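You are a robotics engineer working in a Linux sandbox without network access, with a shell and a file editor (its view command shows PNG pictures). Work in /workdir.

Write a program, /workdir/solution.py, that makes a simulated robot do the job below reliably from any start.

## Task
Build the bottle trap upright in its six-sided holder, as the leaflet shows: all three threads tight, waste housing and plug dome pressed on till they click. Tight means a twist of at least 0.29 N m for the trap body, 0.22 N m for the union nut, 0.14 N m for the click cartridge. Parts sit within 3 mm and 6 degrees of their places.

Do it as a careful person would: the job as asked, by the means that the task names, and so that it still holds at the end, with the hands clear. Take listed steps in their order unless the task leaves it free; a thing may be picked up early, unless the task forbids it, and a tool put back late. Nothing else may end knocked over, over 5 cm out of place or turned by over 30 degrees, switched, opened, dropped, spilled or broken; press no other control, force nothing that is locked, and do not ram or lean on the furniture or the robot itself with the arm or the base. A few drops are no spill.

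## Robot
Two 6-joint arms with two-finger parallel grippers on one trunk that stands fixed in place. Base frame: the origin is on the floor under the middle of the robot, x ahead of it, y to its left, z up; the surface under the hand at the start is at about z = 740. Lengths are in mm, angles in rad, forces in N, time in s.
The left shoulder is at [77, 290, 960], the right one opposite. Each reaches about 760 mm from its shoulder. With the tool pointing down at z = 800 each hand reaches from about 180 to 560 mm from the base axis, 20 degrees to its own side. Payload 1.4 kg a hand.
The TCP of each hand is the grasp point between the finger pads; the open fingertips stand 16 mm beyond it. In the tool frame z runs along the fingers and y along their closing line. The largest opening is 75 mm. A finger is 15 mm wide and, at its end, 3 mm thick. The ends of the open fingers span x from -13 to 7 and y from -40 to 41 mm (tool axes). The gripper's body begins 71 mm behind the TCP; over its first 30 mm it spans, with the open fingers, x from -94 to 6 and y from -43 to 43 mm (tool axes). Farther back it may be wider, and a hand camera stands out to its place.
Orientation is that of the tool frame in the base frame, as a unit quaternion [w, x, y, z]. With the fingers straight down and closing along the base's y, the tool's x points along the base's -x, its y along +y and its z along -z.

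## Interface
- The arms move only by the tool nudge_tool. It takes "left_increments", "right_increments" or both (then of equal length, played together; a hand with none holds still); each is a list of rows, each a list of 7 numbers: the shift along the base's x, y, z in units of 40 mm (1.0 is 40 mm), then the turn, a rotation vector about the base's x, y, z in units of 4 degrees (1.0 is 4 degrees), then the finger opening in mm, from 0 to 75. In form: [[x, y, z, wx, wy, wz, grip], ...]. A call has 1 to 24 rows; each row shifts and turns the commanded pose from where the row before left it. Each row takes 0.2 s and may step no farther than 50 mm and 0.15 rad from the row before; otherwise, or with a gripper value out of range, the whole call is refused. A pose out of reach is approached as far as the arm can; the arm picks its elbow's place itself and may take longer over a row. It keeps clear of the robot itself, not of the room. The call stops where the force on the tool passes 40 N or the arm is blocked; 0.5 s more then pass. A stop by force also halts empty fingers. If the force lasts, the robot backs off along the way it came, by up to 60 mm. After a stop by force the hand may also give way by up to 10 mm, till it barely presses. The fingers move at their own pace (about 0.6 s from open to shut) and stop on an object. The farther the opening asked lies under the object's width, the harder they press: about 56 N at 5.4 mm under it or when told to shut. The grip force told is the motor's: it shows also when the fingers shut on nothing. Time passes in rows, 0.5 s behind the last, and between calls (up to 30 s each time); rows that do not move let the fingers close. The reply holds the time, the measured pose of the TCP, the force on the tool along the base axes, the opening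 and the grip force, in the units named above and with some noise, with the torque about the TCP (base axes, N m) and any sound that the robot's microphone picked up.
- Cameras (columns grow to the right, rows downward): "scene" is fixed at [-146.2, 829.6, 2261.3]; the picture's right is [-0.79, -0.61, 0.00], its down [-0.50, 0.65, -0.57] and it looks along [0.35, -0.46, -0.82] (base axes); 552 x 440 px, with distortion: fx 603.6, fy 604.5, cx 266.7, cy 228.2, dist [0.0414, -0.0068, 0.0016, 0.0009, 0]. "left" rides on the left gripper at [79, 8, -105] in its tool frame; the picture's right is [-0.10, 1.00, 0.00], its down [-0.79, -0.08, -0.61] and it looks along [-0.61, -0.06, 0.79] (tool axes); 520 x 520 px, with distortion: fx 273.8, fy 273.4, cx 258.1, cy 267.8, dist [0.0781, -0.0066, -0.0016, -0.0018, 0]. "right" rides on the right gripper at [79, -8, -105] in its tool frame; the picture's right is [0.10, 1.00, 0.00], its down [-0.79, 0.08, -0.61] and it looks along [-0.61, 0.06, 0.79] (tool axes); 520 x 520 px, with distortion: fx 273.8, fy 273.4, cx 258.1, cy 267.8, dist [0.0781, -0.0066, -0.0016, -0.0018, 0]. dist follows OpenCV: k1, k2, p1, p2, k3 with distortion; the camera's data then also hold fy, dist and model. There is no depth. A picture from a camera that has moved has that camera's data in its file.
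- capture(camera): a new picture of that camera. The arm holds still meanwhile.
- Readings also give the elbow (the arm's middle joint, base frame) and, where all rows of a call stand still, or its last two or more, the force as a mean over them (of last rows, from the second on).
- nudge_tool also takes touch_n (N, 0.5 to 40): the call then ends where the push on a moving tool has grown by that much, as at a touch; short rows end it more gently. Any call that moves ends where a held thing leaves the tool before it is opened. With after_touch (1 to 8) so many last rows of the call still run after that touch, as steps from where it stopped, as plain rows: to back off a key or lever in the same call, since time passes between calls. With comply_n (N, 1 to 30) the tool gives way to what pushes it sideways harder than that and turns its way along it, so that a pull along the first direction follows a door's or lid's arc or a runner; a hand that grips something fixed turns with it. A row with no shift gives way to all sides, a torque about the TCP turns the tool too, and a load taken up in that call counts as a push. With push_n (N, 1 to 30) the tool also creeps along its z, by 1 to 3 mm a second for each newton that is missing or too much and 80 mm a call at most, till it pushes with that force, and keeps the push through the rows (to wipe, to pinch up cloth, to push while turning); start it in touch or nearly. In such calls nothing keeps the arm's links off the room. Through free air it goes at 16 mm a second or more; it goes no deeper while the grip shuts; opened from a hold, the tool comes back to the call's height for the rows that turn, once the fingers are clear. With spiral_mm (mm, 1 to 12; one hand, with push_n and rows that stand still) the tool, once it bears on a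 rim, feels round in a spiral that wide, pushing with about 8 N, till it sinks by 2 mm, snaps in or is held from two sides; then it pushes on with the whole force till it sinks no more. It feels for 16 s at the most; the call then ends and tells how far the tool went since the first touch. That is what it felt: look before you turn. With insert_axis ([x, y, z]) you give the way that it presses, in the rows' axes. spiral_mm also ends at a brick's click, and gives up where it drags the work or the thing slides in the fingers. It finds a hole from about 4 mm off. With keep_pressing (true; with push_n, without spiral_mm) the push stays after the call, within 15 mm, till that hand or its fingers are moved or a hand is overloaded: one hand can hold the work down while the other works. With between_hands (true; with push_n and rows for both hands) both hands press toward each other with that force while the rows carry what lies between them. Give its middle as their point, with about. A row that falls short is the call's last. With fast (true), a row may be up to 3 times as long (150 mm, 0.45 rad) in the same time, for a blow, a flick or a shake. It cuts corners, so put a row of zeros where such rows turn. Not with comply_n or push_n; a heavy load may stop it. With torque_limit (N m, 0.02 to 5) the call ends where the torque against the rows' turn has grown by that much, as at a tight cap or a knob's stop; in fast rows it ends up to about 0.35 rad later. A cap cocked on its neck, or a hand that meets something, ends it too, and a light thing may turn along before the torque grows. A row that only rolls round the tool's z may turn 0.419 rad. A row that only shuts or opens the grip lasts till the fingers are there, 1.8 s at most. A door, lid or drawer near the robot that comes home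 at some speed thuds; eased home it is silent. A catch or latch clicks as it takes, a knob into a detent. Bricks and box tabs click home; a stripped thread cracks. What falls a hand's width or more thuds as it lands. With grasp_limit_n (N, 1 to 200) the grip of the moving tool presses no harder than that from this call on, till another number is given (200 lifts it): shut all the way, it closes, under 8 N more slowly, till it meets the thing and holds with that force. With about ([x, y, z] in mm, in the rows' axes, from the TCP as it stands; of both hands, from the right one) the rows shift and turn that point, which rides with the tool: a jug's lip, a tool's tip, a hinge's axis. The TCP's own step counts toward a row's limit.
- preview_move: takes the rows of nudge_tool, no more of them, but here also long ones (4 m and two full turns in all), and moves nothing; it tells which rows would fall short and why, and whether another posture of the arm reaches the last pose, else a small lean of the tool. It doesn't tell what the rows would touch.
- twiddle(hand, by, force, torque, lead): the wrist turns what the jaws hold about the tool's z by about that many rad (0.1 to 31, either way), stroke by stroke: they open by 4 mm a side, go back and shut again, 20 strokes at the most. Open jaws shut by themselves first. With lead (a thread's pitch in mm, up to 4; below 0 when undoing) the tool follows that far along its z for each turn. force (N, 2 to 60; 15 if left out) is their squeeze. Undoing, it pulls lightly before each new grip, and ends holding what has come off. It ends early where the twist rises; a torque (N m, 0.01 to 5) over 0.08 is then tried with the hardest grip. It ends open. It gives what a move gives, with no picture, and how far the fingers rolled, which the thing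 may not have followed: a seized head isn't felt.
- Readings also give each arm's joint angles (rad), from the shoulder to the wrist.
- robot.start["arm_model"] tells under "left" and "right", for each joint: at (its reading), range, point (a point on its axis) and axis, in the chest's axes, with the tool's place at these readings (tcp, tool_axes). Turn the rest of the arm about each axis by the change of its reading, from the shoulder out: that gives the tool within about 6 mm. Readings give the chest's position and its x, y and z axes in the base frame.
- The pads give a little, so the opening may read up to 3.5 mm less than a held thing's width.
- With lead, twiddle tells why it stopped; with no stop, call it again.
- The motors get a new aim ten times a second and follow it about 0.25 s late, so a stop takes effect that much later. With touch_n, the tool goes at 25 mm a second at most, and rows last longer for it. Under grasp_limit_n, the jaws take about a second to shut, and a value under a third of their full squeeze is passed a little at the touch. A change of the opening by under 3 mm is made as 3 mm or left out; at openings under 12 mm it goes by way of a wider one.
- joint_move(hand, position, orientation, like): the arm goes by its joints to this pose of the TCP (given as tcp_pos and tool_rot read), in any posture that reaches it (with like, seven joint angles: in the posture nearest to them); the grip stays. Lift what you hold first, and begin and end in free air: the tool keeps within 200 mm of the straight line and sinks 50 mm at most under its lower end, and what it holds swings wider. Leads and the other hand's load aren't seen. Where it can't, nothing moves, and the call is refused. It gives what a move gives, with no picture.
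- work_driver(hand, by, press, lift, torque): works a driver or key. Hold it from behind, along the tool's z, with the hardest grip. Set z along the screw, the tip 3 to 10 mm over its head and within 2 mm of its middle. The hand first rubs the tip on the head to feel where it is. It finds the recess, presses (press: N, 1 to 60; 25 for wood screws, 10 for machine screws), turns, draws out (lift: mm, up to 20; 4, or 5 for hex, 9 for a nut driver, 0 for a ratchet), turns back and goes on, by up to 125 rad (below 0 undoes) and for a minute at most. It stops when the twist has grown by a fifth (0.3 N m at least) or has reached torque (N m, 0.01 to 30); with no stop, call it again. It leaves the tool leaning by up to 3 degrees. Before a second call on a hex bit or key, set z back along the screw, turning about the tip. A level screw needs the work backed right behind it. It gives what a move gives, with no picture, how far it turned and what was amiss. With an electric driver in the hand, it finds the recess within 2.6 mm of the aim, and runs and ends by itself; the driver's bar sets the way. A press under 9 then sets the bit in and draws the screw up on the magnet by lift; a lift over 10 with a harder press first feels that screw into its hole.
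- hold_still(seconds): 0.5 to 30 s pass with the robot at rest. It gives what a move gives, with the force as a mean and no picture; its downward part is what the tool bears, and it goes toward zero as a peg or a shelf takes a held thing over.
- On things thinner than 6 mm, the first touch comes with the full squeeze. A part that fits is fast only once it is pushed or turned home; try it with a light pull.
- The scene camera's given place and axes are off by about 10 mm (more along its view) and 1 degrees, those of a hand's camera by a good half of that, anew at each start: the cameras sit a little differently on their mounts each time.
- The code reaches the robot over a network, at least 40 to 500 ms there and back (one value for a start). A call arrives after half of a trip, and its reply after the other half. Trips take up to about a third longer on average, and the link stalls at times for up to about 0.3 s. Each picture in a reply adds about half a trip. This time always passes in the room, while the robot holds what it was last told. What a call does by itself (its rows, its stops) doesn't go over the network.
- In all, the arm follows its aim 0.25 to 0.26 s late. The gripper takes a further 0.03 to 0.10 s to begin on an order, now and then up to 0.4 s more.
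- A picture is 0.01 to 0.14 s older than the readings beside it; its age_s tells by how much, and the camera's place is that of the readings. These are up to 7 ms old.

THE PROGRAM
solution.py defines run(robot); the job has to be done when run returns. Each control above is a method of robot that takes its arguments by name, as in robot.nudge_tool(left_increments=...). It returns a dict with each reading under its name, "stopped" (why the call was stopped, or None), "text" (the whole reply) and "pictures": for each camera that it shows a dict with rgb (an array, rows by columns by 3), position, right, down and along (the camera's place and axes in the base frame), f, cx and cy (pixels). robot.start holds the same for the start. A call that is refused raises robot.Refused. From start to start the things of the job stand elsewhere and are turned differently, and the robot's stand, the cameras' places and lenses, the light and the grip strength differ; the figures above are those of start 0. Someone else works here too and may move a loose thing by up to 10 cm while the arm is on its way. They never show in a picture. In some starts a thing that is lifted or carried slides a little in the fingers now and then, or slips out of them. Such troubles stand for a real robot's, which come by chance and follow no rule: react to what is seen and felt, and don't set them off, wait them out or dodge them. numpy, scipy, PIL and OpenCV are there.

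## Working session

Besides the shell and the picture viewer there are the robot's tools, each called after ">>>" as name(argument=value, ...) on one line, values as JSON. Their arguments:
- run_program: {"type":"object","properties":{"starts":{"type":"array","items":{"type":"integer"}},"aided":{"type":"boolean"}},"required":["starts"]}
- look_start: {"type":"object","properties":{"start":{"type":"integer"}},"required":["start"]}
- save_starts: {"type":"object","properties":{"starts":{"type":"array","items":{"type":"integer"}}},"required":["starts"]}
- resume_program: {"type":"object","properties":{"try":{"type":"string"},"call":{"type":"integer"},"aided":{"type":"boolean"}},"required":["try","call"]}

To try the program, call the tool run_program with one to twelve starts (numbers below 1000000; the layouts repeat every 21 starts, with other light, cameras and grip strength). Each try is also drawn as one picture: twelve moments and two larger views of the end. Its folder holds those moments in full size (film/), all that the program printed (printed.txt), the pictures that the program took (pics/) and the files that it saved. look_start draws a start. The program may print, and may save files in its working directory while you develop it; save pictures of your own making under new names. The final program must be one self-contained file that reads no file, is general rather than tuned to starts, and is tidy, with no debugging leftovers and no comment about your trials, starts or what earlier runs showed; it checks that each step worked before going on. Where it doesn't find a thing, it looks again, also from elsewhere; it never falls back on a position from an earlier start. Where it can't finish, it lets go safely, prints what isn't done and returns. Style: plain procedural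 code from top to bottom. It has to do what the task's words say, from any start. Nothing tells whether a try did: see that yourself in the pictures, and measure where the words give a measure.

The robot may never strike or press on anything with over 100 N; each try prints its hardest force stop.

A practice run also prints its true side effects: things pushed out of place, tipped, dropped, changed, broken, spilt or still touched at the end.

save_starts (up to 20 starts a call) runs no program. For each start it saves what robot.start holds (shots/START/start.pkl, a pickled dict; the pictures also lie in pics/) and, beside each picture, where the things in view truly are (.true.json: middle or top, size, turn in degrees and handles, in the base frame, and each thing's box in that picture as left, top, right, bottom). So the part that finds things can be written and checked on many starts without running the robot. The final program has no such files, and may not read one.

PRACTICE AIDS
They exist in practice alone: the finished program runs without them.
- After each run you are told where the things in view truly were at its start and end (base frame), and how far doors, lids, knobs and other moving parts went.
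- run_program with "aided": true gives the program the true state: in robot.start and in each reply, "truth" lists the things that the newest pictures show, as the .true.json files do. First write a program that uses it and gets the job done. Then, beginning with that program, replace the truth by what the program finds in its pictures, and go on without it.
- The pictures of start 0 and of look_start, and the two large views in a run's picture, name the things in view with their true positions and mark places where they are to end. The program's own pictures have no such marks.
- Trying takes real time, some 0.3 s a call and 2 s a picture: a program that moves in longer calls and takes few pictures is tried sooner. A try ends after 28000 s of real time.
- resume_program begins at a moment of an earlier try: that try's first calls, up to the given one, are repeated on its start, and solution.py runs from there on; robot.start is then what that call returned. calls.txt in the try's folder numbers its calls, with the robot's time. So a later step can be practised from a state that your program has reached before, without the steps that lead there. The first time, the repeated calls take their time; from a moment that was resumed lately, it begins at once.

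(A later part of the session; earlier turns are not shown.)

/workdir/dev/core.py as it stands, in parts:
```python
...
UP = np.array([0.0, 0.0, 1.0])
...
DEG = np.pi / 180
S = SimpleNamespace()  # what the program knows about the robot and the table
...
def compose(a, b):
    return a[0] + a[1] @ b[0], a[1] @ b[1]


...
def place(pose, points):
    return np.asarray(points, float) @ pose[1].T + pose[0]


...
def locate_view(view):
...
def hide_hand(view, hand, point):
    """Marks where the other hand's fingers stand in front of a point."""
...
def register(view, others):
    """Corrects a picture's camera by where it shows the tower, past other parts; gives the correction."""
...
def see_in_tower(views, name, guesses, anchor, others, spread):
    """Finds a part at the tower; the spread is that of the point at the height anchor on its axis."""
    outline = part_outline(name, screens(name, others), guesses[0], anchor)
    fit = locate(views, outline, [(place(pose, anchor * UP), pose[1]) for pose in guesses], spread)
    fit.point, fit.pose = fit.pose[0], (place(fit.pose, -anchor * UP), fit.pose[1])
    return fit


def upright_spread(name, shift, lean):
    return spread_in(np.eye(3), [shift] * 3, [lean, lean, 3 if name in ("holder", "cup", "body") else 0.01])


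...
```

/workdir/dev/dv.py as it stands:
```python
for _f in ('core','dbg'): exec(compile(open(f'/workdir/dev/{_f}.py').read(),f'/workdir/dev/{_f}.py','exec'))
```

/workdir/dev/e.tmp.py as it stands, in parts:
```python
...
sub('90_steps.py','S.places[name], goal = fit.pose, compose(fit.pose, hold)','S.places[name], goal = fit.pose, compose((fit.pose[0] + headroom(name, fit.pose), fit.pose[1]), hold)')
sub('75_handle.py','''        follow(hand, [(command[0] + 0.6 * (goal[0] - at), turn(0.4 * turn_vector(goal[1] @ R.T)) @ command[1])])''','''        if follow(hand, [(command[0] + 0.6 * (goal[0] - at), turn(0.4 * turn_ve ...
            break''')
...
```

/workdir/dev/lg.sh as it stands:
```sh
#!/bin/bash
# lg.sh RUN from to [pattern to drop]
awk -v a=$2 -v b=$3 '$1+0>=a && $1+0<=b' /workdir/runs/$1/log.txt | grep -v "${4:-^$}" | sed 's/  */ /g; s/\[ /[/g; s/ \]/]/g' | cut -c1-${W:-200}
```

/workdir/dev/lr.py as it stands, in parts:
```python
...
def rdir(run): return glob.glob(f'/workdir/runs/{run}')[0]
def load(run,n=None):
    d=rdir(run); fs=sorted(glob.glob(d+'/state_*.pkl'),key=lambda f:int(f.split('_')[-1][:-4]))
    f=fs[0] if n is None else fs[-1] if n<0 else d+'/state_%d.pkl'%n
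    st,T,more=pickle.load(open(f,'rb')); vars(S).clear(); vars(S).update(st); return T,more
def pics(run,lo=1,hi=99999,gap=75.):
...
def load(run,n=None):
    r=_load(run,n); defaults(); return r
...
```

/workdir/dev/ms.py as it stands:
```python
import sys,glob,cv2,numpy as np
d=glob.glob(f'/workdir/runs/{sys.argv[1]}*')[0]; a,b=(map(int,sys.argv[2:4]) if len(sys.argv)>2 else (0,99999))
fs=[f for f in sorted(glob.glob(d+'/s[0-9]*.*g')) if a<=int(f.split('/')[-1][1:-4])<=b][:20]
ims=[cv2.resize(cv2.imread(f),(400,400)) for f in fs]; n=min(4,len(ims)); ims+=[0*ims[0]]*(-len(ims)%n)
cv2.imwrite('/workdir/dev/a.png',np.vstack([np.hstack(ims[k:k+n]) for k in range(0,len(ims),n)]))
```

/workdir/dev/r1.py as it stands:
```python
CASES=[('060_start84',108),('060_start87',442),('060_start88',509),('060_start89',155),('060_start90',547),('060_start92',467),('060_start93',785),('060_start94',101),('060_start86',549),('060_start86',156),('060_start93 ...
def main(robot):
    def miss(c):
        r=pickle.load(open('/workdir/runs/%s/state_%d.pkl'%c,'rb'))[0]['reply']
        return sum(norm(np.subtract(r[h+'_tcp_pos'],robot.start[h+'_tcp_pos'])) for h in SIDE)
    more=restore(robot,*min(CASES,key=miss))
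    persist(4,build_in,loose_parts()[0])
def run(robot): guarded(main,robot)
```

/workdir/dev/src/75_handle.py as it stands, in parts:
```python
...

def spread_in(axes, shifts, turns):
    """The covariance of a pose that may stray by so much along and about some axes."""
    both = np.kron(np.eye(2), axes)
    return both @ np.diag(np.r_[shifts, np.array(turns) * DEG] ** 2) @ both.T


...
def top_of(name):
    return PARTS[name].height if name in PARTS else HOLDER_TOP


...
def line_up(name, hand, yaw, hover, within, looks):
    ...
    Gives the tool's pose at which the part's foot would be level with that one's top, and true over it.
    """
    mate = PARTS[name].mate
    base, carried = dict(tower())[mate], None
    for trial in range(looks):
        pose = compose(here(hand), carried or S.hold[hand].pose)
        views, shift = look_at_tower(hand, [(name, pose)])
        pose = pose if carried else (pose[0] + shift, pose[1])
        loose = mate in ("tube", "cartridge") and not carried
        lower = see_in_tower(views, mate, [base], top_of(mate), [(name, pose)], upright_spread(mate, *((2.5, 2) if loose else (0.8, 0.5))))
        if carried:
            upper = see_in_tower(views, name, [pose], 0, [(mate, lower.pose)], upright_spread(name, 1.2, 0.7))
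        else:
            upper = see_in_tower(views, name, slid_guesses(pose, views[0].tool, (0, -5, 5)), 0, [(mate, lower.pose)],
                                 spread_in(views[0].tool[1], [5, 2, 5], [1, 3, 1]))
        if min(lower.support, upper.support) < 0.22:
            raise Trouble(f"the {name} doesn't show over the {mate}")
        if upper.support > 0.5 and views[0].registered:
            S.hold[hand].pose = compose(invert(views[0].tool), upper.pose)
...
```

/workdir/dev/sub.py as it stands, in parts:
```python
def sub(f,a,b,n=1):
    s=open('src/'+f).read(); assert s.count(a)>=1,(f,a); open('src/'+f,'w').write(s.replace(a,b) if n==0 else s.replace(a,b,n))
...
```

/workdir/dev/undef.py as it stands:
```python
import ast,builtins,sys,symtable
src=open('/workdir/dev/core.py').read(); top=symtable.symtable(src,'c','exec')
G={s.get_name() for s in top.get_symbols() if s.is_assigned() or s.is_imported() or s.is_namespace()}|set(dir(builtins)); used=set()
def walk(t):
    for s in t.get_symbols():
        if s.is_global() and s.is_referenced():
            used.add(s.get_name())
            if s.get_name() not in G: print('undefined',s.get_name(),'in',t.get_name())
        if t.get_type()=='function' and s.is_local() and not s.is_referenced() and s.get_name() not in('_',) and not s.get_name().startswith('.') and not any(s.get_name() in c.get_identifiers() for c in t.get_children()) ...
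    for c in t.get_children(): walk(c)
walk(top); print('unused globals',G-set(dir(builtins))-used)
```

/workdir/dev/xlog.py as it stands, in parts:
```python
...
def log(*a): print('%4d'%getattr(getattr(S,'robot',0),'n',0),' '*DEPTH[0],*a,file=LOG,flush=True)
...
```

```bash
cd /workdir/dev; W=150 ./lg.sh 062_start89 150 290 'reg |see |resting' | head -50; echo; W=150 ./lg.sh 063_start84 100 170 'reg |see ' | head -22
```

```text
 155 ===== build_in cup t250 cpu1
 155 FIND AGAIN cup [511. -239. 828.] T[cup [436.0, -250.0] yaw 78.0 tilt 179 z [740.0, 800.0]]
 162 found 2 missing [] cup 0.70[443. -235. 767.]
 166 found 4 missing [] cup 0.68[443. -235. 767.]
 166 found again [443. -235. 796.] [0. -0. -1.] T[cup [436.0, -250.0] yaw 78.0 tilt 179 z [740.0, 800.0]]
 166 direct cup 133 0.00
 166 ===== shift_part cup t277 cpu35
 166 move cup 0.93 [449. -28. 768.]
 166 take cup right 0 [165. -132. 0.] q2 2.48
 168 resting cup 14 0.57/146 [-0.5 -1.4 0.9] [0. 0.1 0.3] T[cup [436.0, -250.0] yaw 78.0 tilt 179 z [740.0, 800.0]]
 174 resting cup 4 0.49/144 [1.4 1.6 -0.8] [-0. 0. -0.3] T[cup [436.0, -250.0] yaw 78.0 tilt 179 z [740.0, 800.0]]
 177 resting cup 4 0.47/144 [0. 0. -0.6] [-0. 0. -0.1] T[cup [436.0, -250.0] yaw 78.0 tilt 179 z [740.0, 800.0]]
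 181 held cup 0.63/144 [0.6 -0. -0.7] [0. 0. -0.] gap 53.8 T[cup [421.0, -246.0] yaw 106.0 tilt 180 z [786.0, 845.0]]
 181 taken True gap 53.8
 195 lowered 14.1 of 14.0 at [442.7 -5. 770.3] lag [0.8 1.5 -0.7] F [-2.8, -1.4, 4.5] T [-0.14, 0.06, -0.02] gap 53.8
 199 resting cup 20 0.80/147 [1.3 0.9 -0.6] [-0.9 0. -0.5] T[cup [442.0, 2.0] yaw 18.0 tilt 90 z [733.0, 801.0]]
 199 direct cup 111 0.00
 199 ===== shift_part cup t335 cpu38
 199 move cup 0.80 [320. 200. 740.]
 199 take cup left 0 [165. -48. 0.] q2 1.88
 203 resting cup 14 0.83/187 [1.1 1.8 -1.7] [0.1 0.3 -0.1] T[cup [442.0, 2.0] yaw 18.0 tilt 90 z [733.0, 801.0]]
 207 resting cup 4 0.88/152 [-1.3 0.2 -0.4] [0.8 0.2 -0.2] T[cup [442.0, 2.0] yaw 18.0 tilt 90 z [733.0, 801.0]]
 211 held cup 0.85/149 [-0.4 0. -0.9] [0.1 0.1 0.1] gap 53.8 T[cup [434.0, 20.0] yaw 18.0 tilt 90 z [780.0, 849.0]]
 211 taken True gap 53.8
 224 lowered 8.2 of 14.0 at [322.5 205.8 775.2] lag [0.2 -0.6 -4.1] F [0.1, -0.1, 7.0] T [0.74, -0.23, -0.24] gap 53.8
 228 resting cup 20 0.86/167 [-1.8 -0.9 1.3] [0.1 -0. 3.] T[cup [320.0, 199.0] yaw 173.0 tilt 0 z [740.0, 798.0]]
 228 direct cup 160 0.98
 228 take cup right 0 [165. 30. 0.] q2 1.20
 233 resting cup 14 0.77/218 [-0.9 -0.1 -1.5] [-0. 0.1 -3.2] T[cup [320.0, 199.0] yaw 173.0 tilt 0 z [740.0, 798.0]]
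 242 resting cup 4 0.69/215 [-1.6 1. 0.2] [-0.3 0.2 0.3] T[cup [320.0, 199.0] yaw 173.0 tilt 0 z [740.0, 798.0]]
 252 held cup 0.65/211 [1.2 -0. 0.2] [-0. -0. 0.] gap 53.8 T[cup [312.0, 186.0] yaw 173.0 tilt 0 z [788.0, 846.0]]
 252 taken True gap 53.8
 252 ===== put_in cup right t406 cpu43
 257 watch left [492. -124. 856.]
 259 reg r [-0.8 -0.4 0.3] 0.60/158
 259 reg l [7.2 -0.3 0.5] 0.66/170
 259 see holder 0.62(0.57)/328 moved [-0. 0. 0.1] at [-0. 0. 19.1] lean [-0. 0.3] 
 259 see cup 0.67(0.65)/323 moved [-0.3 0.5 0.3] at [-0.6 -0.8 41.1] lean [0.4 -0.2] T[cup [520.0, -301.0] yaw 90.0 tilt 0 z [782.0, 840.0]]
 262 reg r [-0.6 -1.1 0.5] 0.59/149
 262 reg l [7.4 -0.3 0.5] 0.66/155
 262 see holder 0.60(0.56)/305 moved [0.1 0.1 0.1] at [0.1 0.1 19.2] lean [0.1 0.4] 
 262 see cup 0.65(0.65)/334 moved [-0. -0.8 -0.1] at [0.4 -0.8 28.9] lean [-0.3 -0.1] T[cup [521.0, -301.0] yaw 90.0 tilt 1 z [769.0, 828.0]]
 265 reg r [-1.4 -0.9 0.7] 0.57/144
 265 reg l [7.4 -0.3 0.5] 0.65/152
 265 see holder 0.61(0.56)/297 moved [-0.1 -0. -0.1] at [-0.1 0.1 19.1] lean [-0. 0.3] 
 265 see cup 0.64(0.63)/341 moved [-0.2 -0.1 0.5] at [-0.1 0.6 23.3] lean [-0.1 0.2] T[cup [520.0, -300.0] yaw 90.0 tilt 1 z [764.0, 822.0]]
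 274 lowered 14.7 of 13.0 at [515. -297.6 785.1] lag [-1. 0.4 -4.4] F [-2.7, 0.2, 10.5] T [0.22, 0.29, 0.08] gap 53.8
 277 ===== check_seat cup right t437 cpu46
 279 reg r [-1. -1. -0.2] 0.62/137
 279 reg l [7.7 -0.3 0.4] 0.68/134

 108 ===== build_in cup t198 cpu1
 108 FIND AGAIN cup [513. -4. 830.] T[cup [541.0, -45.0] yaw -54.0 tilt 10 z [754.0, 822.0]]
 114 found 2 missing [] cup 0.58[530. -56. 783.]
 118 found 4 missing [] cup 0.67[531. -56. 783.]
 118 found again [531. -45. 756.] [0.01 -0.36 0.93] T[cup [531.0, -56.0] yaw -41.0 tilt 21 z [742.0, 824.0]]
 118 direct cup 131 0.82
 118 take cup right 0 [90. 30. 0.] q2 1.37
 120 resting cup 14 0.75/218 [-0. 0.4 -1.4] [-0.1 1. -2.7] T[cup [531.0, -56.0] yaw -41.0 tilt 21 z [742.0, 824.0]]
 128 resting cup 4 0.67/220 [1. -1.3 0.3] [-0.5 0. -0.3] T[cup [531.0, -56.0] yaw -41.0 tilt 21 z [742.0, 824.0]]
 135 held cup 0.61/220 [-0.1 0.1 0.2] [0. 0.1 0.] gap 55.4 T[cup [529.0, -81.0] yaw -41.0 tilt 20 z [788.0, 870.0]]
 135 taken True gap 55.4
 135 ===== put_in cup right t267 cpu43
 138 watch left [432. 162. 853.]
 140 reg r [-1.3 0.2 0.1] 0.70/107
 140 reg l [-0.9 -1.4 0.6] 0.69/161
 140 see holder 0.71(0.71)/269 moved [-0. -0. 0.] at [-0. -0. 19.] lean [0.6 0.2] 
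 140 see cup 0.66(0.64)/316 moved [0.4 0.2 0.2] at [-4. 1.8 39.7] lean [0.7 -0.] T[cup [516.0, 2.0] yaw -90.0 tilt 0 z [780.0, 839.0]]
 143 reg r [-0.9 -0.1 0.3] 0.65/106
 143 reg l [-0.9 -1.5 0.5] 0.67/145
 143 see holder 0.70(0.69)/251 moved [-0. 0. 0.] at [-0.1 -0. 19.1] lean [0.7 0.3] 
 143 see cup 0.65(0.64)/327 moved [0.3 -0.6 0.1] at [0.1 -0.4 28.2] lean [0.5 0.1] T[cup [520.0, -1.0] yaw -90.0 tilt 0 z [769.0, 828.0]]
 146 reg r [-0.8 -0. 0.3] 0.68/104
```

>>> resume_program(try="060_start86", call=156, aided=true)

```text
start 86: the program ran to its end; ended at 349 s after 64 calls; force stops 0; side effects: none; picture: runs/064_start86/film.png
truly, at the start (base frame, mm): trap cup middle [345.0, 480.0, 769.0], turned 66.0 degrees; cup seal middle [460.0, -67.0, 756.0], turned -90.0 degrees; dip tube middle [500.0, 250.0, 790.0], turned -41.0 degrees; cone washer middle [465.0, -135.0, 758.0], turned -90.0 degrees; basin gasket middle [271.0, -179.0, 744.0], turned 97.0 degrees; waste strainer middle [773.0, -229.0, 751.0], turned -117.0 degrees; trap body middle [365.0, 134.0, 766.0], turned -43.0 degrees; union nut middle [499.0, 351.0, 752.0], turned 89.0 degrees; waste housing middle [709.0, 383.0, 764.0], turned -10.0 degrees; click cartridge middle [545.0, -31.0, 751.0], turned -23.0 degrees; plug dome middle [347.0, -50.0, 751.0], turned -135.0 degrees
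truly, at the end (base frame, mm): trap cup middle [520.0, 101.0, 777.0], turned 30.0 degrees; cup seal middle [520.0, 100.0, 794.0], turned -39.0 degrees; dip tube middle [500.0, 250.0, 790.0], turned -41.0 degrees; cone washer middle [465.0, -135.0, 758.0], turned -90.0 degrees; basin gasket middle [271.0, -179.0, 744.0], turned 97.0 degrees; waste strainer middle [773.0, -229.0, 751.0], turned -117.0 degrees; trap body middle [365.0, 134.0, 766.0], turned -43.0 degrees; union nut middle [499.0, 351.0, 752.0], turned 89.0 degrees; waste housing middle [709.0, 383.0, 764.0], turned -10.0 degrees; click cartridge middle [545.0, -31.0, 751.0], turned -23.0 degrees; plug dome middle [347.0, -50.0, 751.0], turned -135.0 degrees; leaflet middle [734.0, 60.0, 873.0], turned -96.0 degrees
```

>>> resume_program(try="060_start88", call=509, aided=true)

```text
start 88: the program ran to its end; ended at 1296 s after 265 calls; force stops 0; side effects: none; picture: runs/065_start88/film.png
truly, at the start (base frame, mm): trap cup middle [582.0, 220.0, 769.0], turned -92.0 degrees; cup seal middle [465.0, -67.0, 756.0], turned -90.0 degrees; dip tube middle [535.0, 350.0, 790.0], turned 80.0 degrees; cone washer middle [461.0, -156.0, 758.0], turned -90.0 degrees; basin gasket middle [565.0, -330.0, 744.0], turned -114.0 degrees; waste strainer middle [386.0, 62.0, 751.0], turned -11.0 degrees; trap body middle [376.0, 333.0, 766.0], turned -132.0 degrees; union nut middle [645.0, 116.0, 752.0], turned 27.0 degrees; waste housing middle [482.0, 446.0, 764.0], turned -172.0 degrees; click cartridge middle [638.0, -213.0, 751.0], turned 82.0 degrees; plug dome middle [599.0, -86.0, 751.0], turned -59.0 degrees
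truly, at the end (base frame, mm): trap cup middle [520.0, 100.0, 777.0], turned -93.0 degrees; dip tube middle [520.0, 100.0, 874.0], turned 22.0 degrees; cone washer middle [520.0, 100.0, 872.0], turned 70.0 degrees; waste strainer middle [386.0, 62.0, 751.0], turned -11.0 degrees; trap body middle [516.0, 108.0, 832.0], turned 116.0 degrees; union nut middle [645.0, 116.0, 752.0], turned 27.0 degrees; waste housing middle [482.0, 446.0, 764.0], turned -172.0 degrees; click cartridge middle [638.0, -213.0, 751.0], turned 82.0 degrees; plug dome middle [599.0, -86.0, 751.0], turned -59.0 degrees; leaflet middle [814.0, 61.0, 873.0], turned -91.0 degrees
the washer is out of reach: trying again
```

```bash
cd /workdir/dev; W=150 ./lg.sh 064_start86 150 290 'reg |see ' | head -30; echo; W=150 ./lg.sh 065_start88 500 800 'reg |see ' | head -60
```

```text
 156 ===== build_in seal t270 cpu1
 156 FIND AGAIN seal [477. 23. 842.] T[seal [486.0, 7.0] yaw -75.0 tilt 9 z [739.0, 754.0]]
 161 found 2 missing [] seal 0.67[485. 6. 746.]
 165 found 4 missing [] seal 0.66[485. 6. 746.]
 165 found again [485. 7. 745.] [0.03 -0.16 0.99] T[seal [486.0, 7.0] yaw -75.0 tilt 9 z [739.0, 754.0]]
 165 direct seal 231 0.85
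 165 take seal left 1 [300. 22. 0.] q2 1.11
 169 resting seal 14 0.84/128 [1.7 -0.1 -2.6] [-0.9 -0.3 -0.2] T[seal [486.0, 7.0] yaw -75.0 tilt 9 z [739.0, 754.0]]
 178 resting seal 4 0.75/117 [-0.9 -2.6 0.1] [-0.4 -0.2 -0.2] T[seal [486.0, 7.0] yaw -75.0 tilt 9 z [739.0, 754.0]]
 180 resting seal 4 0.73/117 [-0.3 0. -0.] [0. 0.1 0.1] T[seal [486.0, 7.0] yaw -75.0 tilt 9 z [739.0, 754.0]]
 184 held seal 0.60/110 [-1.4 -0.4 -0.7] [-1.1 -0.3 0.4] gap 2.8 T[seal [481.0, 8.0] yaw -75.0 tilt 8 z [788.0, 804.0]]
 184 taken True gap 2.8
 184 ===== put_in seal left t316 cpu10
 187 watch right [461. -58. 902.]
 189 reg l [-0.9 0.6 0.1] 0.63/254
 189 reg r [-2.7 -0.1 1.2] 0.70/239
 189 see cup 0.74(0.67)/335 moved [0.1 -0.1 -0.2] at [0.1 -0.1 65.8] lean [0.5 0.1] T[cup [520.0, 99.0] yaw 31.0 tilt 0 z [748.0, 806.0]]
 189 see seal 0.66(0.62)/186 moved [-2.2 1.2 1.9] at [-1.5 2.4 88.8] lean [-0.6 0.] T[seal [518.0, 102.0] yaw -39.0 tilt 1 z [829.0, 835.0]]
 196 reg l [-0.9 0.3 0.2] 0.61/250
 196 reg r [-2.6 0.1 1.2] 0.69/213
 196 see cup 0.75(0.66)/292 moved [0.1 0. -0.1] at [0.2 -0.1 65.7] lean [0.8 0.3] T[cup [520.0, 99.0] yaw 31.0 tilt 0 z [748.0, 806.0]]
 196 see seal 0.68(0.61)/191 moved [-0. -0.4 0.1] at [0.2 -0.7 75.] lean [0.1 -0.] T[seal [520.0, 99.0] yaw -39.0 tilt 1 z [815.0, 820.0]]
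 199 reg l [-1. -0. 0.3] 0.55/241
 199 reg r [-2.4 0. 1.1] 0.64/199
 199 see cup 0.68(0.60)/266 moved [0.2 0. -0.3] at [0.3 -0.1 65.4] lean [1. 0.4] T[cup [520.0, 99.0] yaw 31.0 tilt 0 z [748.0, 806.0]]
 199 see seal 0.67(0.59)/189 moved [-0.2 -0.2 -0.] at [0.1 -0.9 69.3] lean [0.2 -0.] T[seal [520.0, 99.0] yaw -39.0 tilt 1 z [810.0, 815.0]]
 208 reg l [-1.6 -1. -0.2] 0.59/248
 208 reg r [-2.5 -0.6 1.2] 0.63/194
 208 see cup 0.64(0.55)/260 moved [0.2 0.2 0.] at [0.5 0.1 65.5] lean [1.1 0.4] T[cup [520.0, 100.0] yaw 31.0 tilt 0 z [748.0, 806.0]]
 208 see seal 0.65(0.53)/193 moved [-0.4 -0.9 -0.1] at [-0.5 -0.5 67.5] lean [-0.2 0.3] T[seal [519.0, 99.0] yaw -39.0 tilt 1 z [808.0, 812.0]]

 509 ===== build_in washer t924 cpu1
 509 FIND AGAIN washer [478. -99. 932.] T[washer [496.0, -116.0] yaw -84.0 tilt 164 z [745.0, 765.0]]
 513 found 2 missing [] washer 0.60[498. -115. 750.]
 517 found 4 missing [] washer 0.57[497. -116. 750.]
 517 found again [497. -116. 754.] [-0. 0. -1.] T[washer [499.0, -116.0] yaw -83.0 tilt 180 z [746.0, 754.0]]
 517 direct washer 65 0.00
 517 ===== shift_part washer t941 cpu7
 517 move washer 0.52 [280. -404. 760.]
 517 take washer right 0 [165. -128. 0.] q2 2.20
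 522 resting washer 14 0.45/122 [1.1 1. -1.3] [-0. -0. 0.] T[washer [499.0, -116.0] yaw -83.0 tilt 180 z [746.0, 754.0]]
 529 resting washer 4 0.42/71 [0.2 -1. -1.9] [0. 0.1 -0.] T[washer [499.0, -116.0] yaw -83.0 tilt 180 z [746.0, 754.0]]
 533 resting washer 4 0.40/71 [0.7 -1.7 -2.3] [0. 0. 0.] T[washer [499.0, -116.0] yaw -83.0 tilt 180 z [746.0, 754.0]]
 534 resting washer 4 0.40/71 [1.2 -2.7 -0.1] [0. 0. 0.] T[washer [499.0, -116.0] yaw -83.0 tilt 180 z [746.0, 754.0]]
 535 taken False gap 59.0
 535 direct washer 0 0.00
 535 ===== shift_part washer t976 cpu10
 535 TROUBLE the washer is out of reach
 535 ===== build_in washer t976 cpu10
 535 FIND AGAIN washer [500. -120. 748.] T[washer [499.0, -116.0] yaw -83.0 tilt 180 z [746.0, 754.0]]
 543 found 2 missing [] washer 0.48[497. -116. 750.]
 548 found 4 missing [] washer 0.49[497. -116. 751.]
 548 found again [497. -116. 755.] [-0. -0. -1.] T[washer [499.0, -116.0] yaw -83.0 tilt 180 z [746.0, 754.0]]
 548 direct washer 65 0.00
 548 ===== shift_part washer t1004 cpu18
 548 move washer 0.58 [362. 357. 760.]
 548 take washer left 0 [195. -128. 0.] q2 1.38
 552 resting washer 14 0.56/122 [0.1 1.5 -1.7] [-0. -0. 0.] T[washer [499.0, -116.0] yaw -83.0 tilt 180 z [746.0, 754.0]]
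 557 resting washer 4 0.45/71 [-0.7 -1.7 -2.9] [-0. 0. 0.] T[washer [499.0, -116.0] yaw -83.0 tilt 180 z [746.0, 754.0]]
 564 resting washer 4 0.45/71 [-0.8 -2.2 -1.6] [0. 0. 0.] T[washer [499.0, -116.0] yaw -83.0 tilt 180 z [746.0, 754.0]]
 565 resting washer 4 0.45/71 [-0.3 -0.8 -0.] [-0. 0. 0.] T[washer [499.0, -116.0] yaw -83.0 tilt 180 z [746.0, 754.0]]
 569 held washer 0.82/71 [-3.6 -0. -1.2] [0. -1.2 -0.] gap 39.5 T[washer [472.0, -109.0] yaw -85.0 tilt 178 z [783.0, 794.0]]
 569 taken True gap 39.5
 585 lowered 11.9 of 14.0 at [364.5 352.6 765.8] lag [1.4 -2.5 -6.] F [-1.9, 0.2, 5.1] T [-0.05, 0.02, 0.02] gap 39.4
 589 resting washer 20 0.72/114 [5.1 4.9 -0.2] [0.1 0.1 0.1] T[washer [367.0, 364.0] yaw -149.0 tilt 90 z [739.0, 782.0]]
 589 direct washer 124 0.42
 589 take washer left 0 [15. 66. 0.] q2 2.25
 592 resting washer 14 0.82/71 [1. 1.1 -0.1] [0.6 0.3 0.6] T[washer [367.0, 364.0] yaw -149.0 tilt 90 z [739.0, 782.0]]
 596 resting washer 4 0.75/111 [-0.3 -1.1 1.3] [-0.6 -0.4 -0.5] T[washer [367.0, 364.0] yaw -149.0 tilt 90 z [739.0, 782.0]]
 606 held washer 0.70/111 [-0.8 -0. -0.2] [-0. -0. 0.] gap 40.3 T[washer [360.0, 372.0] yaw -149.0 tilt 90 z [791.0, 834.0]]
 606 taken True gap 40.3
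 606 ===== put_in washer left t1098 cpu23
 610 watch right [454. -14. 970.]
 612 reg l [-2. -1.6 1.2] 0.79/36
 612 reg r [-3.2 1.3 0.4] 0.57/140
 612 see tube 0.54(0.49)/150 moved [4.6 -1. -1.] at [4.6 -1. 183.] lean [-1. 0.7] T[tube [520.0, 100.0] yaw 23.0 tilt 0 z [824.0, 924.0]]
 612 see washer 0.71(0.55)/129 moved [-0.7 0.4 -0.] at [-4. -0.8 205.8] lean [-0.9 0.5] T[washer [515.0, 99.0] yaw 69.0 tilt 1 z [946.0, 954.0]]
 621 reg l [-2.2 -1.1 1.2] 0.65/59
 621 reg r [-2.9 1.3 0.2] 0.55/140
 621 see tube 0.51(0.33)/133 moved [-0.3 -0.7 0.6] at [4.3 -1.7 183.6] lean [-0.8 1.] T[tube [520.0, 100.0] yaw 23.0 tilt 0 z [824.0, 924.0]]
 621 see washer 0.69(0.39)/119 moved [0.2 0.4 -0.] at [3.4 -0.9 191.4] lean [-1. 0.8] T[washer [523.0, 99.0] yaw 69.0 tilt 1 z [931.0, 940.0]]
 624 reg l [-2.2 -1. 1.5] 0.69/64
 624 reg r [-2.7 1. 0.2] 0.53/142
 624 see tube 0.54(0.35)/123 moved [0.1 0.1 0.3] at [4.4 -1.7 183.9] lean [-0.7 1.2] T[tube [520.0, 100.0] yaw 23.0 tilt 0 z [824.0, 924.0]]
 624 see washer 0.70(0.35)/117 moved [0.3 0.5 0.8] at [4.6 -1.3 189.] lean [-1. 0.8] T[washer [524.0, 99.0] yaw 69.0 tilt 1 z [929.0, 937.0]]
 634 lowered 2.0 of 55.0 at [519.5 101.3 931.] lag [-2.3 0.4 -6.2] F [-0.8, 0.1, 3.7] T [0.05, 0.08, 0.02] gap 40.3
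 637 reg l [-2.4 -1.4 1.1] 0.67/84
 637 reg r [-2.7 1. 0.2] 0.55/143
 637 see tube 0.60(0.49)/105 moved [4.4 -1.1 0.3] at [4.4 -1.1 184.3] lean [-1.3 0.6] T[tube [520.0, 100.0] yaw 23.0 tilt 0 z [824.0, 924.0]]
 637 see washer 0.65(0.41)/106 moved [0.3 -0.3 1.3] at [1.3 -0.9 186.6] lean [1.4 0.1] T[washer [521.0, 99.0] yaw 69.0 tilt 1 z [926.0, 935.0]]
 640 reg l [-1.9 -1.1 0.9] 0.70/53
```

```bash
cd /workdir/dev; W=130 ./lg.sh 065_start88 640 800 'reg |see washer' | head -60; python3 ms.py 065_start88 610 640
```

```text
 640 reg l [-1.9 -1.1 0.9] 0.70/53
 640 reg r [-2.6 1. 0.1] 0.57/143
 640 see tube 0.52(0.39)/133 moved [0. -0.1 0.3] at [4.4 -1.2 184.6] lean [-1.2 0.6] T[tube [520.0, 100.0] yaw 23.0 tilt 0 z [824.
 640 see washer 0.67(0.38)/138 moved [0.3 0.2 -1.3] at [4. -1. 192.2] lean [-0.8 0.6] T[washer [523.0, 99.0] yaw 69.0 tilt 1 z [93
 644 reg l [-2. -1.1 1.6] 0.64/64
 644 reg r [-2.6 1.1 0.] 0.58/144
 644 see tube 0.53(0.37)/125 moved [-0. -0. 0.1] at [4.4 -1.2 184.7] lean [-1.2 0.5] T[tube [520.0, 100.0] yaw 23.0 tilt 0 z [824.
 644 see washer 0.62(0.32)/135 moved [0. 0.2 0.7] at [4.3 -1.2 189.6] lean [-1.3 0.7] T[washer [524.0, 99.0] yaw 69.0 tilt 2 z [92
 654 lowered 2.6 of 55.0 at [519. 103. 931.3] lag [-1.6 0.8 -4.7] F [-1.1, 0.2, 2.7] T [-0.01, 0.05, -0.01] gap 40.3
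 657 reg l [-2.6 -1.4 0.8] 0.66/70
 657 reg r [-2.5 0.7 0.1] 0.55/144
 657 see tube 0.53(0.36)/117 moved [1.5 0.5 0.2] at [1.5 0.5 184.2] lean [1.1 0.1] T[tube [520.0, 100.0] yaw 23.0 tilt 0 z [824.0,
 657 see washer 0.65(0.41)/120 moved [0.6 -0.4 0.4] at [1.7 -0.4 188.8] lean [0.5 0.] T[washer [521.0, 99.0] yaw 69.0 tilt 0 z [92
 660 reg l [-2.2 -1.7 0.8] 0.62/58
 660 reg r [-2.4 0.6 0.1] 0.55/144
 660 see tube 0.51(0.33)/130 moved [-0.2 -0.5 -0.2] at [1.3 -0. 183.9] lean [1.1 0.4] T[tube [520.0, 100.0] yaw 23.0 tilt 0 z [824
 660 see washer 0.66(0.44)/137 moved [-0.1 0. -0.3] at [1.3 -0.1 192.4] lean [0.8 0.] T[washer [521.0, 100.0] yaw 69.0 tilt 1 z [9
 664 reg l [-2.4 -1.5 1.7] 0.62/72
 664 reg r [-2.6 0.5 0.2] 0.56/144
 664 see tube 0.49(0.34)/118 moved [0.2 0.6 0.1] at [1.5 0.6 184.] lean [1.1 0.3] T[tube [520.0, 100.0] yaw 23.0 tilt 0 z [824.0, 
 664 see washer 0.64(0.39)/123 moved [0.1 0.2 0.7] at [1.6 0.3 189.] lean [1.3 0.3] T[washer [521.0, 100.0] yaw 69.0 tilt 1 z [928
 674 lowered 2.1 of 55.0 at [517.1 104.6 931.4] lag [-1.3 -0.4 -4.6] F [1.5, -1.1, 0.7] T [-0.06, -0.01, -0.05] gap 40.3
 677 reg l [-2.4 -1. 1.] 0.68/78
 677 reg r [-2.1 0.6 -0.] 0.56/146
 677 see tube 0.52(0.36)/118 moved [1.5 0.5 0.] at [1.5 0.5 184.] lean [0.5 0.4] T[tube [520.0, 100.0] yaw 22.0 tilt 0 z [824.0, 9
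 677 see washer 0.64(0.36)/135 moved [0.4 -0.3 0.3] at [0.2 0.7 188.6] lean [1.9 -0.2] T[washer [520.0, 100.0] yaw 69.0 tilt 2 z [
 680 reg l [-2.1 -1.4 1.] 0.64/55
 680 reg r [-2.2 0.7 -0.1] 0.56/146
 680 see tube 0.48(0.30)/131 moved [-0.1 -0. -0.3] at [1.4 0.5 183.7] lean [0.6 0.4] T[tube [520.0, 100.0] yaw 22.0 tilt 0 z [824.
 680 see washer 0.66(0.41)/137 moved [0. -0.2 -0.3] at [1.7 0.3 192.9] lean [1. 0.4] T[washer [521.0, 100.0] yaw 69.0 tilt 1 z [93
 683 reg l [-2.2 -1.1 1.7] 0.65/70
 683 reg r [-2.3 0.6 -0.] 0.56/146
 683 see tube 0.49(0.33)/119 moved [0. 0. 0.3] at [1.4 0.5 184.1] lean [0.6 0.4] T[tube [520.0, 100.0] yaw 22.0 tilt 0 z [824.0, 9
 683 see washer 0.65(0.39)/129 moved [0.1 0.3 0.5] at [1.2 0.9 189.4] lean [0.5 0.4] T[washer [521.0, 101.0] yaw 69.0 tilt 0 z [92
 691 lowered 2.1 of 55.0 at [517.1 105.5 931.4] lag [-1.2 0.6 -4.7] F [-0.1, 0.0, 2.3] T [0.02, 0.05, 0.05] gap 40.3
 694 reg l [-2.7 -1.6 1.2] 0.68/83
 694 reg r [-2.3 0.4 0.1] 0.53/146
 694 see tube 0.55(0.44)/110 moved [4.3 -1.1 1.4] at [4.3 -1.1 185.4] lean [-1.6 0.7] T[tube [521.0, 100.0] yaw 22.0 tilt 0 z [824
 694 see washer 0.62(0.39)/116 moved [0.5 -0.3 -0.] at [0.2 2.3 187.7] lean [1.3 0.2] T[washer [520.0, 102.0] yaw 69.0 tilt 1 z [9
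 700 reg l [-2. -0.9 1.5] 0.68/43
 700 reg r [-2.1 0.7 -0.1] 0.55/146
 700 see tube 0.49(0.34)/141 moved [0. -0.1 -0.6] at [4.4 -1.3 184.8] lean [-1.6 0.6] T[tube [521.0, 100.0] yaw 22.0 tilt 0 z [824
 700 see washer 0.65(0.40)/135 moved [0.3 0.7 0.5] at [4.8 -0.9 195.4] lean [-1.7 0.9] T[washer [524.0, 99.0] yaw 69.0 tilt 2 z [9
 706 reg l [-2.1 -0.7 1.] 0.65/67
 706 reg r [-2.1 0.8 -0.1] 0.55/145
 706 see tube 0.54(0.36)/120 moved [-0. 0. -0.2] at [4.4 -1.2 184.6] lean [-1.5 0.6] T[tube [521.0, 100.0] yaw 22.0 tilt 0 z [824.
 706 see washer 0.62(0.41)/115 moved [-0.1 0.3 -0.4] at [4.1 -1.1 188.1] lean [-1.8 0.4] T[washer [524.0, 99.0] yaw 70.0 tilt 2 z 
 712 lowered 3.2 of 55.0 at [518.5 101. 931.] lag [-2. 0.9 -4.5] F [-1.3, -0.4, 1.7] T [-0.04, -0.04, -0.02] gap 40.3
 715 reg l [-2. -1. 1.] 0.68/67
 715 reg r [-2.1 0.8 -0.1] 0.55/145
 715 see tube 0.49(0.33)/116 moved [1.5 0.3 0.2] at [1.5 0.3 184.2] lean [0.8 -0.1] T[tube [521.0, 100.0] yaw 22.0 tilt 0 z [824.0
 715 see washer 0.65(0.48)/124 moved [-0.1 -0.3 -0.1] at [0.1 -1.3 189.6] lean [2.3 -0.8] T[washer [520.0, 98.0] yaw 70.0 tilt 1 z
 718 reg l [-2.7 -1.7 1.2] 0.63/55
 718 reg r [-2.2 0.5 -0.] 0.53/145
 718 see tube 0.48(0.28)/129 moved [0.1 0. -0.2] at [1.6 0.4 184.] lean [0.8 -0.] T[tube [521.0, 100.0] yaw 22.0 tilt 0 z [824.0, 
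 718 see washer 0.62(0.45)/141 moved [-0.2 -0.4 0.2] at [1. -0.1 193.1] lean [0.8 -0.1] T[washer [520.0, 100.0] yaw 70.0 tilt 0 z 
 724 reg l [-2.2 -0.6 1.3] 0.69/74
 724 reg r [-2.2 0.4 0.] 0.55/145
 724 see tube 0.54(0.35)/110 moved [-0.2 -0. 0.2] at [1.4 0.4 184.1] lean [0.8 -0.2] T[tube [521.0, 100.0] yaw 22.0 tilt 0 z [824.
 724 see washer 0.64(0.47)/115 moved [0.4 0.6 0.2] at [1.7 1.5 187.4] lean [0.8 -0.] T[washer [521.0, 101.0] yaw 70.0 tilt 0 z [92
```

View /workdir/dev/a.png

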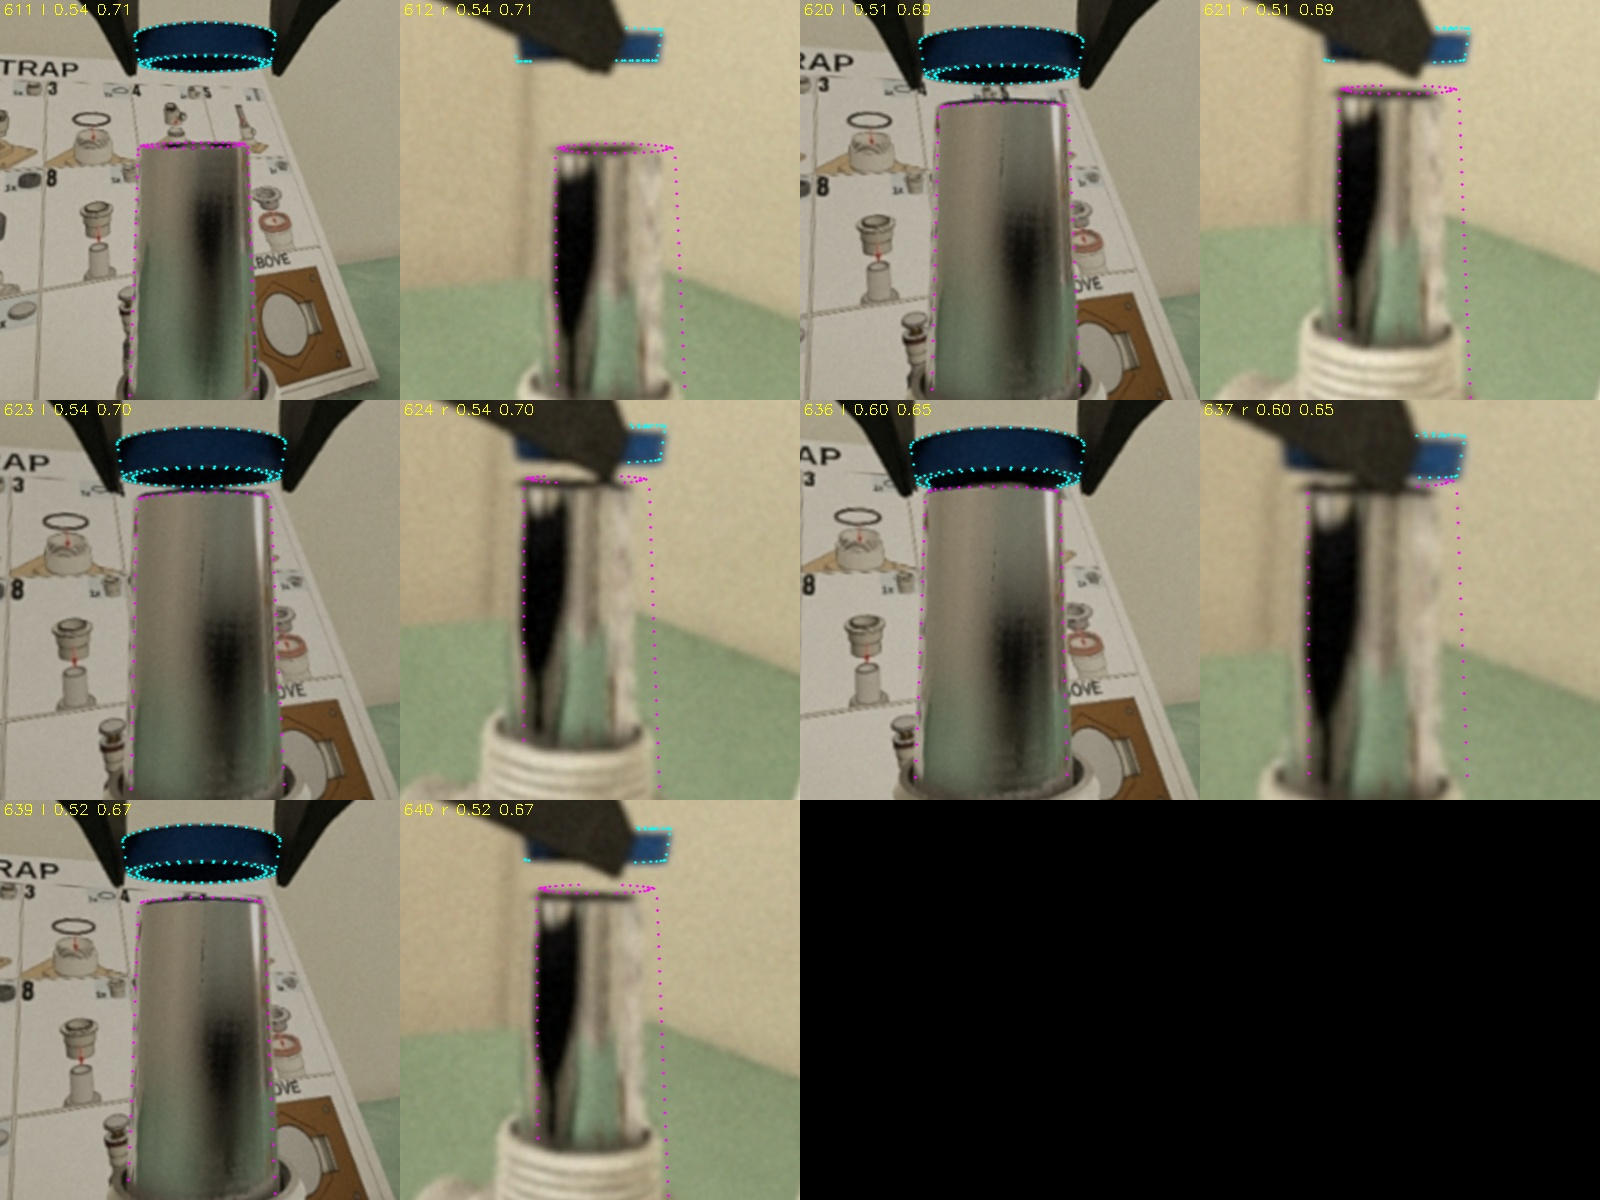

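```bash
cd /workdir/dev; cat > t43.py <<'E'
import glob,re,numpy as np
np.set_printoptions(precision=1,suppress=True,linewidth=170)
for d in sorted(glob.glob('/workdir/runs/05[25]_*')+glob.glob('/workdir/runs/060_*')+glob.glob('/workdir/runs/065_*')):
    L=open(d+'/log.txt').read().split('\n'); cur=None; out={}
    for l in L:
        m=re.search(r'===== (\w+) (\w+)',l)
        if m: cur=m.group(2) if m.group(1)=='put_in' else None
        if cur in('washer','nut','housing'):
            o=out.setdefault(cur,[None,0])
            if 'see tube' in l and o[0] is None:
                at=np.array(re.search(r' at \[([^\]]*)\]',l).group(1).split(),float); ln=np.array(re.search(r'lean \[([^\]]*)\]',l).group(1).split(),float)*np.pi/180
                o[0]='%s top %.1f mid %.1f lean %.1f'%(l.split()[0],np.hypot(*at[:2]),np.hypot(*(at[:2]-75*ln)),np.hypot(*ln)*57.3)
            if 'lowered' in l: o[1]+=1
    print(d[-11:],' | '.join('%s x%d'%(v[0],v[1]) for k,v in out.items()))
E
python3 t43.py
```

```text
052_start49 428 top 0.3 mid 0.2 lean 0.2 x1 | 496 top 0.8 mid 2.1 lean 2.2 x1 | 633 top 1.0 mid 1.8 lean 0.7 x1
052_start50 346 top 1.5 mid 0.7 lean 0.9 x1 | 396 top 1.3 mid 0.7 lean 0.6 x2 | 574 top 0.6 mid 0.4 lean 0.7 x1
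052_start51 516 top 1.4 mid 1.9 lean 1.7 x1 | 573 top 2.7 mid 2.2 lean 0.4 x1 | 697 top 0.9 mid 1.3 lean 0.8 x1
052_start52 377 top 0.5 mid 1.9 lean 1.1 x1 | 439 top 1.0 mid 2.7 lean 1.3 x2 | 593 top 1.4 mid 1.3 lean 0.2 x1
052_start53 546 top 1.4 mid 0.9 lean 0.4 x1 | 613 top 1.8 mid 1.3 lean 0.5 x1 | 727 top 1.3 mid 0.5 lean 0.8 x1
052_start55 
052_start56 370 top 1.3 mid 0.8 lean 0.4 x1 | 429 top 1.4 mid 0.9 lean 0.8 x1 | 534 top 0.6 mid 0.7 lean 1.0 x1
052_start57 333 top 2.2 mid 0.6 lean 1.2 x1 | 395 top 1.0 mid 1.0 lean 1.5 x1 | 514 top 0.4 mid 1.9 lean 1.5 x1
052_start59 380 top 1.1 mid 0.8 lean 0.3 x1 | 443 top 1.0 mid 1.2 lean 0.3 x1 | 556 top 0.4 mid 1.4 lean 1.4 x1
052_start60 
052_start61 372 top 1.1 mid 1.0 lean 1.2 x1 | 421 top 0.8 mid 1.0 lean 0.4 x1 | 540 top 0.4 mid 0.6 lean 0.1 x1
052_start62 391 top 0.9 mid 0.8 lean 1.2 x1 | 447 top 0.5 mid 0.8 lean 0.9 x1 | 620 top 2.0 mid 4.3 lean 1.8 x6
055_start46 348 top 0.6 mid 1.9 lean 1.9 x1 | 415 top 0.9 mid 0.1 lean 0.7 x2 | 568 top 0.4 mid 0.6 lean 0.8 x1
055_start47 488 top 0.8 mid 1.3 lean 1.5 x1 | 540 top 0.5 mid 0.3 lean 0.5 x1 | 668 top 0.5 mid 1.2 lean 0.7 x1
055_start49 406 top 0.9 mid 1.3 lean 1.6 x1 | 465 top 0.6 mid 1.1 lean 0.4 x1 | 591 top 0.9 mid 0.6 lean 0.7 x1
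055_start53 357 top 1.4 mid 0.7 lean 0.5 x1 | 423 top 1.4 mid 1.8 lean 0.4 x1 | 542 top 0.9 mid 0.7 lean 0.9 x1
055_start55 426 top 1.2 mid 1.7 lean 0.4 x1 | 498 top 0.9 mid 1.0 lean 0.2 x1 | 623 top 0.4 mid 1.1 lean 1.1 x1
055_start58 596 top 2.2 mid 1.5 lean 0.5 x2 | 687 top 1.1 mid 1.0 lean 1.4 x1 | 806 top 1.1 mid 0.6 lean 0.4 x1
055_start60 366 top 0.6 mid 0.3 lean 0.3 x1 | 420 top 0.9 mid 0.7 lean 0.3 x1 | 562 top 0.5 mid 0.5 lean 0.6 x1
055_start63 558 top 2.0 mid 0.4 lean 1.7 x1 | 611 top 1.3 mid 1.2 lean 0.5 x1 | 732 top 1.2 mid 0.7 lean 0.8 x1
055_start66 406 top 1.2 mid 0.0 lean 0.9 x1 | 462 top 0.9 mid 0.5 lean 0.3 x1 | 623 top 0.7 mid 0.4 lean 0.3 x1
055_start72 420 top 2.1 mid 0.2 lean 1.5 x1 | 483 top 2.5 mid 2.7 lean 0.5 x1 | 607 top 0.8 mid 0.5 lean 0.6 x1
055_start73 392 top 4.1 mid 5.6 lean 1.4 x2 | 473 top 0.4 mid 1.4 lean 1.0 x1 | 590 top 1.1 mid 1.2 lean 1.1 x1
055_start83 423 top 0.8 mid 0.5 lean 0.9 x1 | 487 top 1.1 mid 0.2 lean 1.0 x1 | 603 top 1.0 mid 0.5 lean 0.7 x1
060_start84 
060_start85 576 top 1.4 mid 1.1 lean 0.5 x1 | 633 top 2.0 mid 1.3 lean 0.8 x3 | 914 top 1.1 mid 0.6 lean 0.8 x1
060_start86 610 top 1.5 mid 1.5 lean 0.4 x3 | 729 top 1.1 mid 2.6 lean 1.4 x1 | 884 top 1.0 mid 0.4 lean 0.8 x10
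060_start87 
060_start88 None x0
060_start89 
060_start90 
060_start91 541 top 1.1 mid 1.3 lean 0.2 x1 | 644 top 0.7 mid 1.4 lean 0.5 x1 | 760 top 0.6 mid 0.5 lean 0.8 x1
060_start92 
060_start93 736 top 0.7 mid 1.0 lean 0.6 x1 | None x0
060_start94 
060_start95 518 top 2.3 mid 1.3 lean 0.8 x2 | 625 top 1.7 mid 1.3 lean 0.4 x1 | None x0
065_start88 612 top 4.7 mid 6.2 lean 1.2 x7
```

```bash
cd /workdir/dev; export OMP_NUM_THREADS=1; cat > t44.py <<'E'
exec(open('lr.py').read())
import re
for run,k,name in (('065_start88',612,'washer'),('052_start62',620,'housing'),('055_start73',392,'washer'),('052_start52',439,'nut'),('060_start86',729,'nut'),('055_start72',483,'nut'),('052_start57',333,'washer'),('055_start63',558,'washer'),('060_start85',633,'nut'),('060_start95',518,'washer')):
    n=max(n for n in (int(f.split('_')[-1][:-4]) for f in glob.glob(rdir(run)+'/state_*.pkl')) if n<k); load(run,n); hand=list(S.hold)[0]; gap=dict(S.gap)
    V=pics(run,k-1,k); S.gap=gap
    for v in V: v.gap=gap[v.hand]; S.read[v.hand]=v.read; locate_view(v)
    pose=compose(V[0].tool,S.hold[hand].pose); hide_hand(V[1],hand,S.fixed['holder'][0]); sh=[register(v,[(name,pose)]) for v in V]; pose=pose[0]+sh[0],pose[1]
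    base=S.places['tube']; out=[]
    for anchor,sp in ((100,(2.5,2)),(25,(1.0,1.5)),(25,(0.8,1.2))):
        f=see_in_tower(V,'tube',[base],anchor,[(name,pose)],upright_spread('tube',*sp)); out.append('%.2f top %s lean %s'%(f.support,(place(f.pose,100*UP)-S.fixed['holder'][0]).round(1),(f.pose[1][:2,2]/DEG).round(1)))
    print(run[-2:],name,*out,sep=' | ')
E
python3 t44.py
```

```text
88 | washer | 0.52 top [  1.7   0.4 183.7] lean [ 1.4 -0.1] | 0.57 top [  1.8   0.4 183.7] lean [1.1 0.1] | 0.56 top [  1.7   0.4 183.7] lean [1.  0.1]
62 | housing | 0.58 top [  2.    0.2 182.8] lean [-1.6 -0.9] | 0.54 top [  0.1  -0.3 184. ] lean [ 0.3 -0.3] | 0.52 top [  0.   -0.3 183.9] lean [ 0.1 -0.2]
73 | washer | 0.54 top [  3.9  -1.2 183.2] lean [-0.8  1.2] | 0.50 top [  2.   -0.4 184. ] lean [1.2 0. ] | 0.50 top [  2.   -0.7 184. ] lean [ 1.4 -0.3]
52 | nut | 0.56 top [  1.2  -0.1 182.4] lean [-1.3  0.6] | 0.53 top [  2.2  -0.7 183.7] lean [ 1.2 -0.4] | 0.52 top [  2.1  -0.7 183.8] lean [ 1.1 -0.4]
86 | nut | 0.55 top [  1.    0.4 181.5] lean [-1.2  0.7] | 0.52 top [  3.4  -0.7 183.1] lean [ 2.  -0.6] | 0.50 top [  3.   -0.5 183.4] lean [ 1.7 -0.4]
72 | nut | 0.51 top [  2.1  -0.4 183. ] lean [0.7 0.2] | 0.52 top [  1.6  -0.1 183.7] lean [1.  0.1] | 0.52 top [  1.4  -0.  183.8] lean [0.9 0.1]
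57 | washer | 0.62 top [  2.2  -0.5 183.5] lean [ 1.2 -0.2] | 0.68 top [  1.3   0.  184.3] lean [ 1.  -0.1] | 0.67 top [  1.3   0.  184.3] lean [ 0.9 -0.1]
63 | washer | 0.65 top [  1.7   1.1 183.1] lean [1.6 0.8] | 0.69 top [  1.4   0.9 183.7] lean [1.1 0.4] | 0.69 top [  1.3   0.8 183.8] lean [1.  0.4]
85 | nut | 0.60 top [  2.   -0.2 180.8] lean [ 0.8 -0.6] | 0.57 top [  2.   -0.7 183. ] lean [ 1.2 -0.5] | 0.58 top [  1.9  -0.7 183.1] lean [ 1.1 -0.4]
95 | washer | 0.58 top [  2.3  -0.5 183.5] lean [ 0.9 -0. ] | 0.58 top [  2.3  -0.4 183.8] lean [ 1.1 -0.1] | 0.58 top [  2.2  -0.4 183.9] lean [ 1.1 -0.1]
```

```bash
cd /workdir/dev; export OMP_NUM_THREADS=1; python3 - <<'E'
exec(open('sub.py').read())
sub('75_handle.py','''        loose = mate in ("tube", "cartridge") and not carried
        lower = see_in_tower(views, mate, [base], top_of(mate), [(name, pose)], upright_spread(mate, *((2.5, 2) if loose else (0.8, 0.5))))
''','''        anchor, *doubt = PLAY_IN_TOWER[mate] if mate in PLAY_IN_TOWER and not carried else (top_of(mate), 0.8, 0.5)
        lower = see_in_tower(views, mate, [base], anchor, [(name, pose)], upright_spread(mate, *doubt))
        lower.point = place(lower.pose, top_of(mate) * UP)
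''')
sub('75_handle.py','''def spread_in(axes''','''# Parts that may stand askew in the tower: a height on the part, how far that point strays, and by how many degrees the part leans.
PLAY_IN_TOWER = {"tube": (25, 0.8, 1.1), "cartridge": (58, 2.5, 2)}


def spread_in(axes''')
E
./build.sh xlog.py r1.py; python3 undef.py | grep -v "unused local"
```

```text
unused globals {'run'}
```

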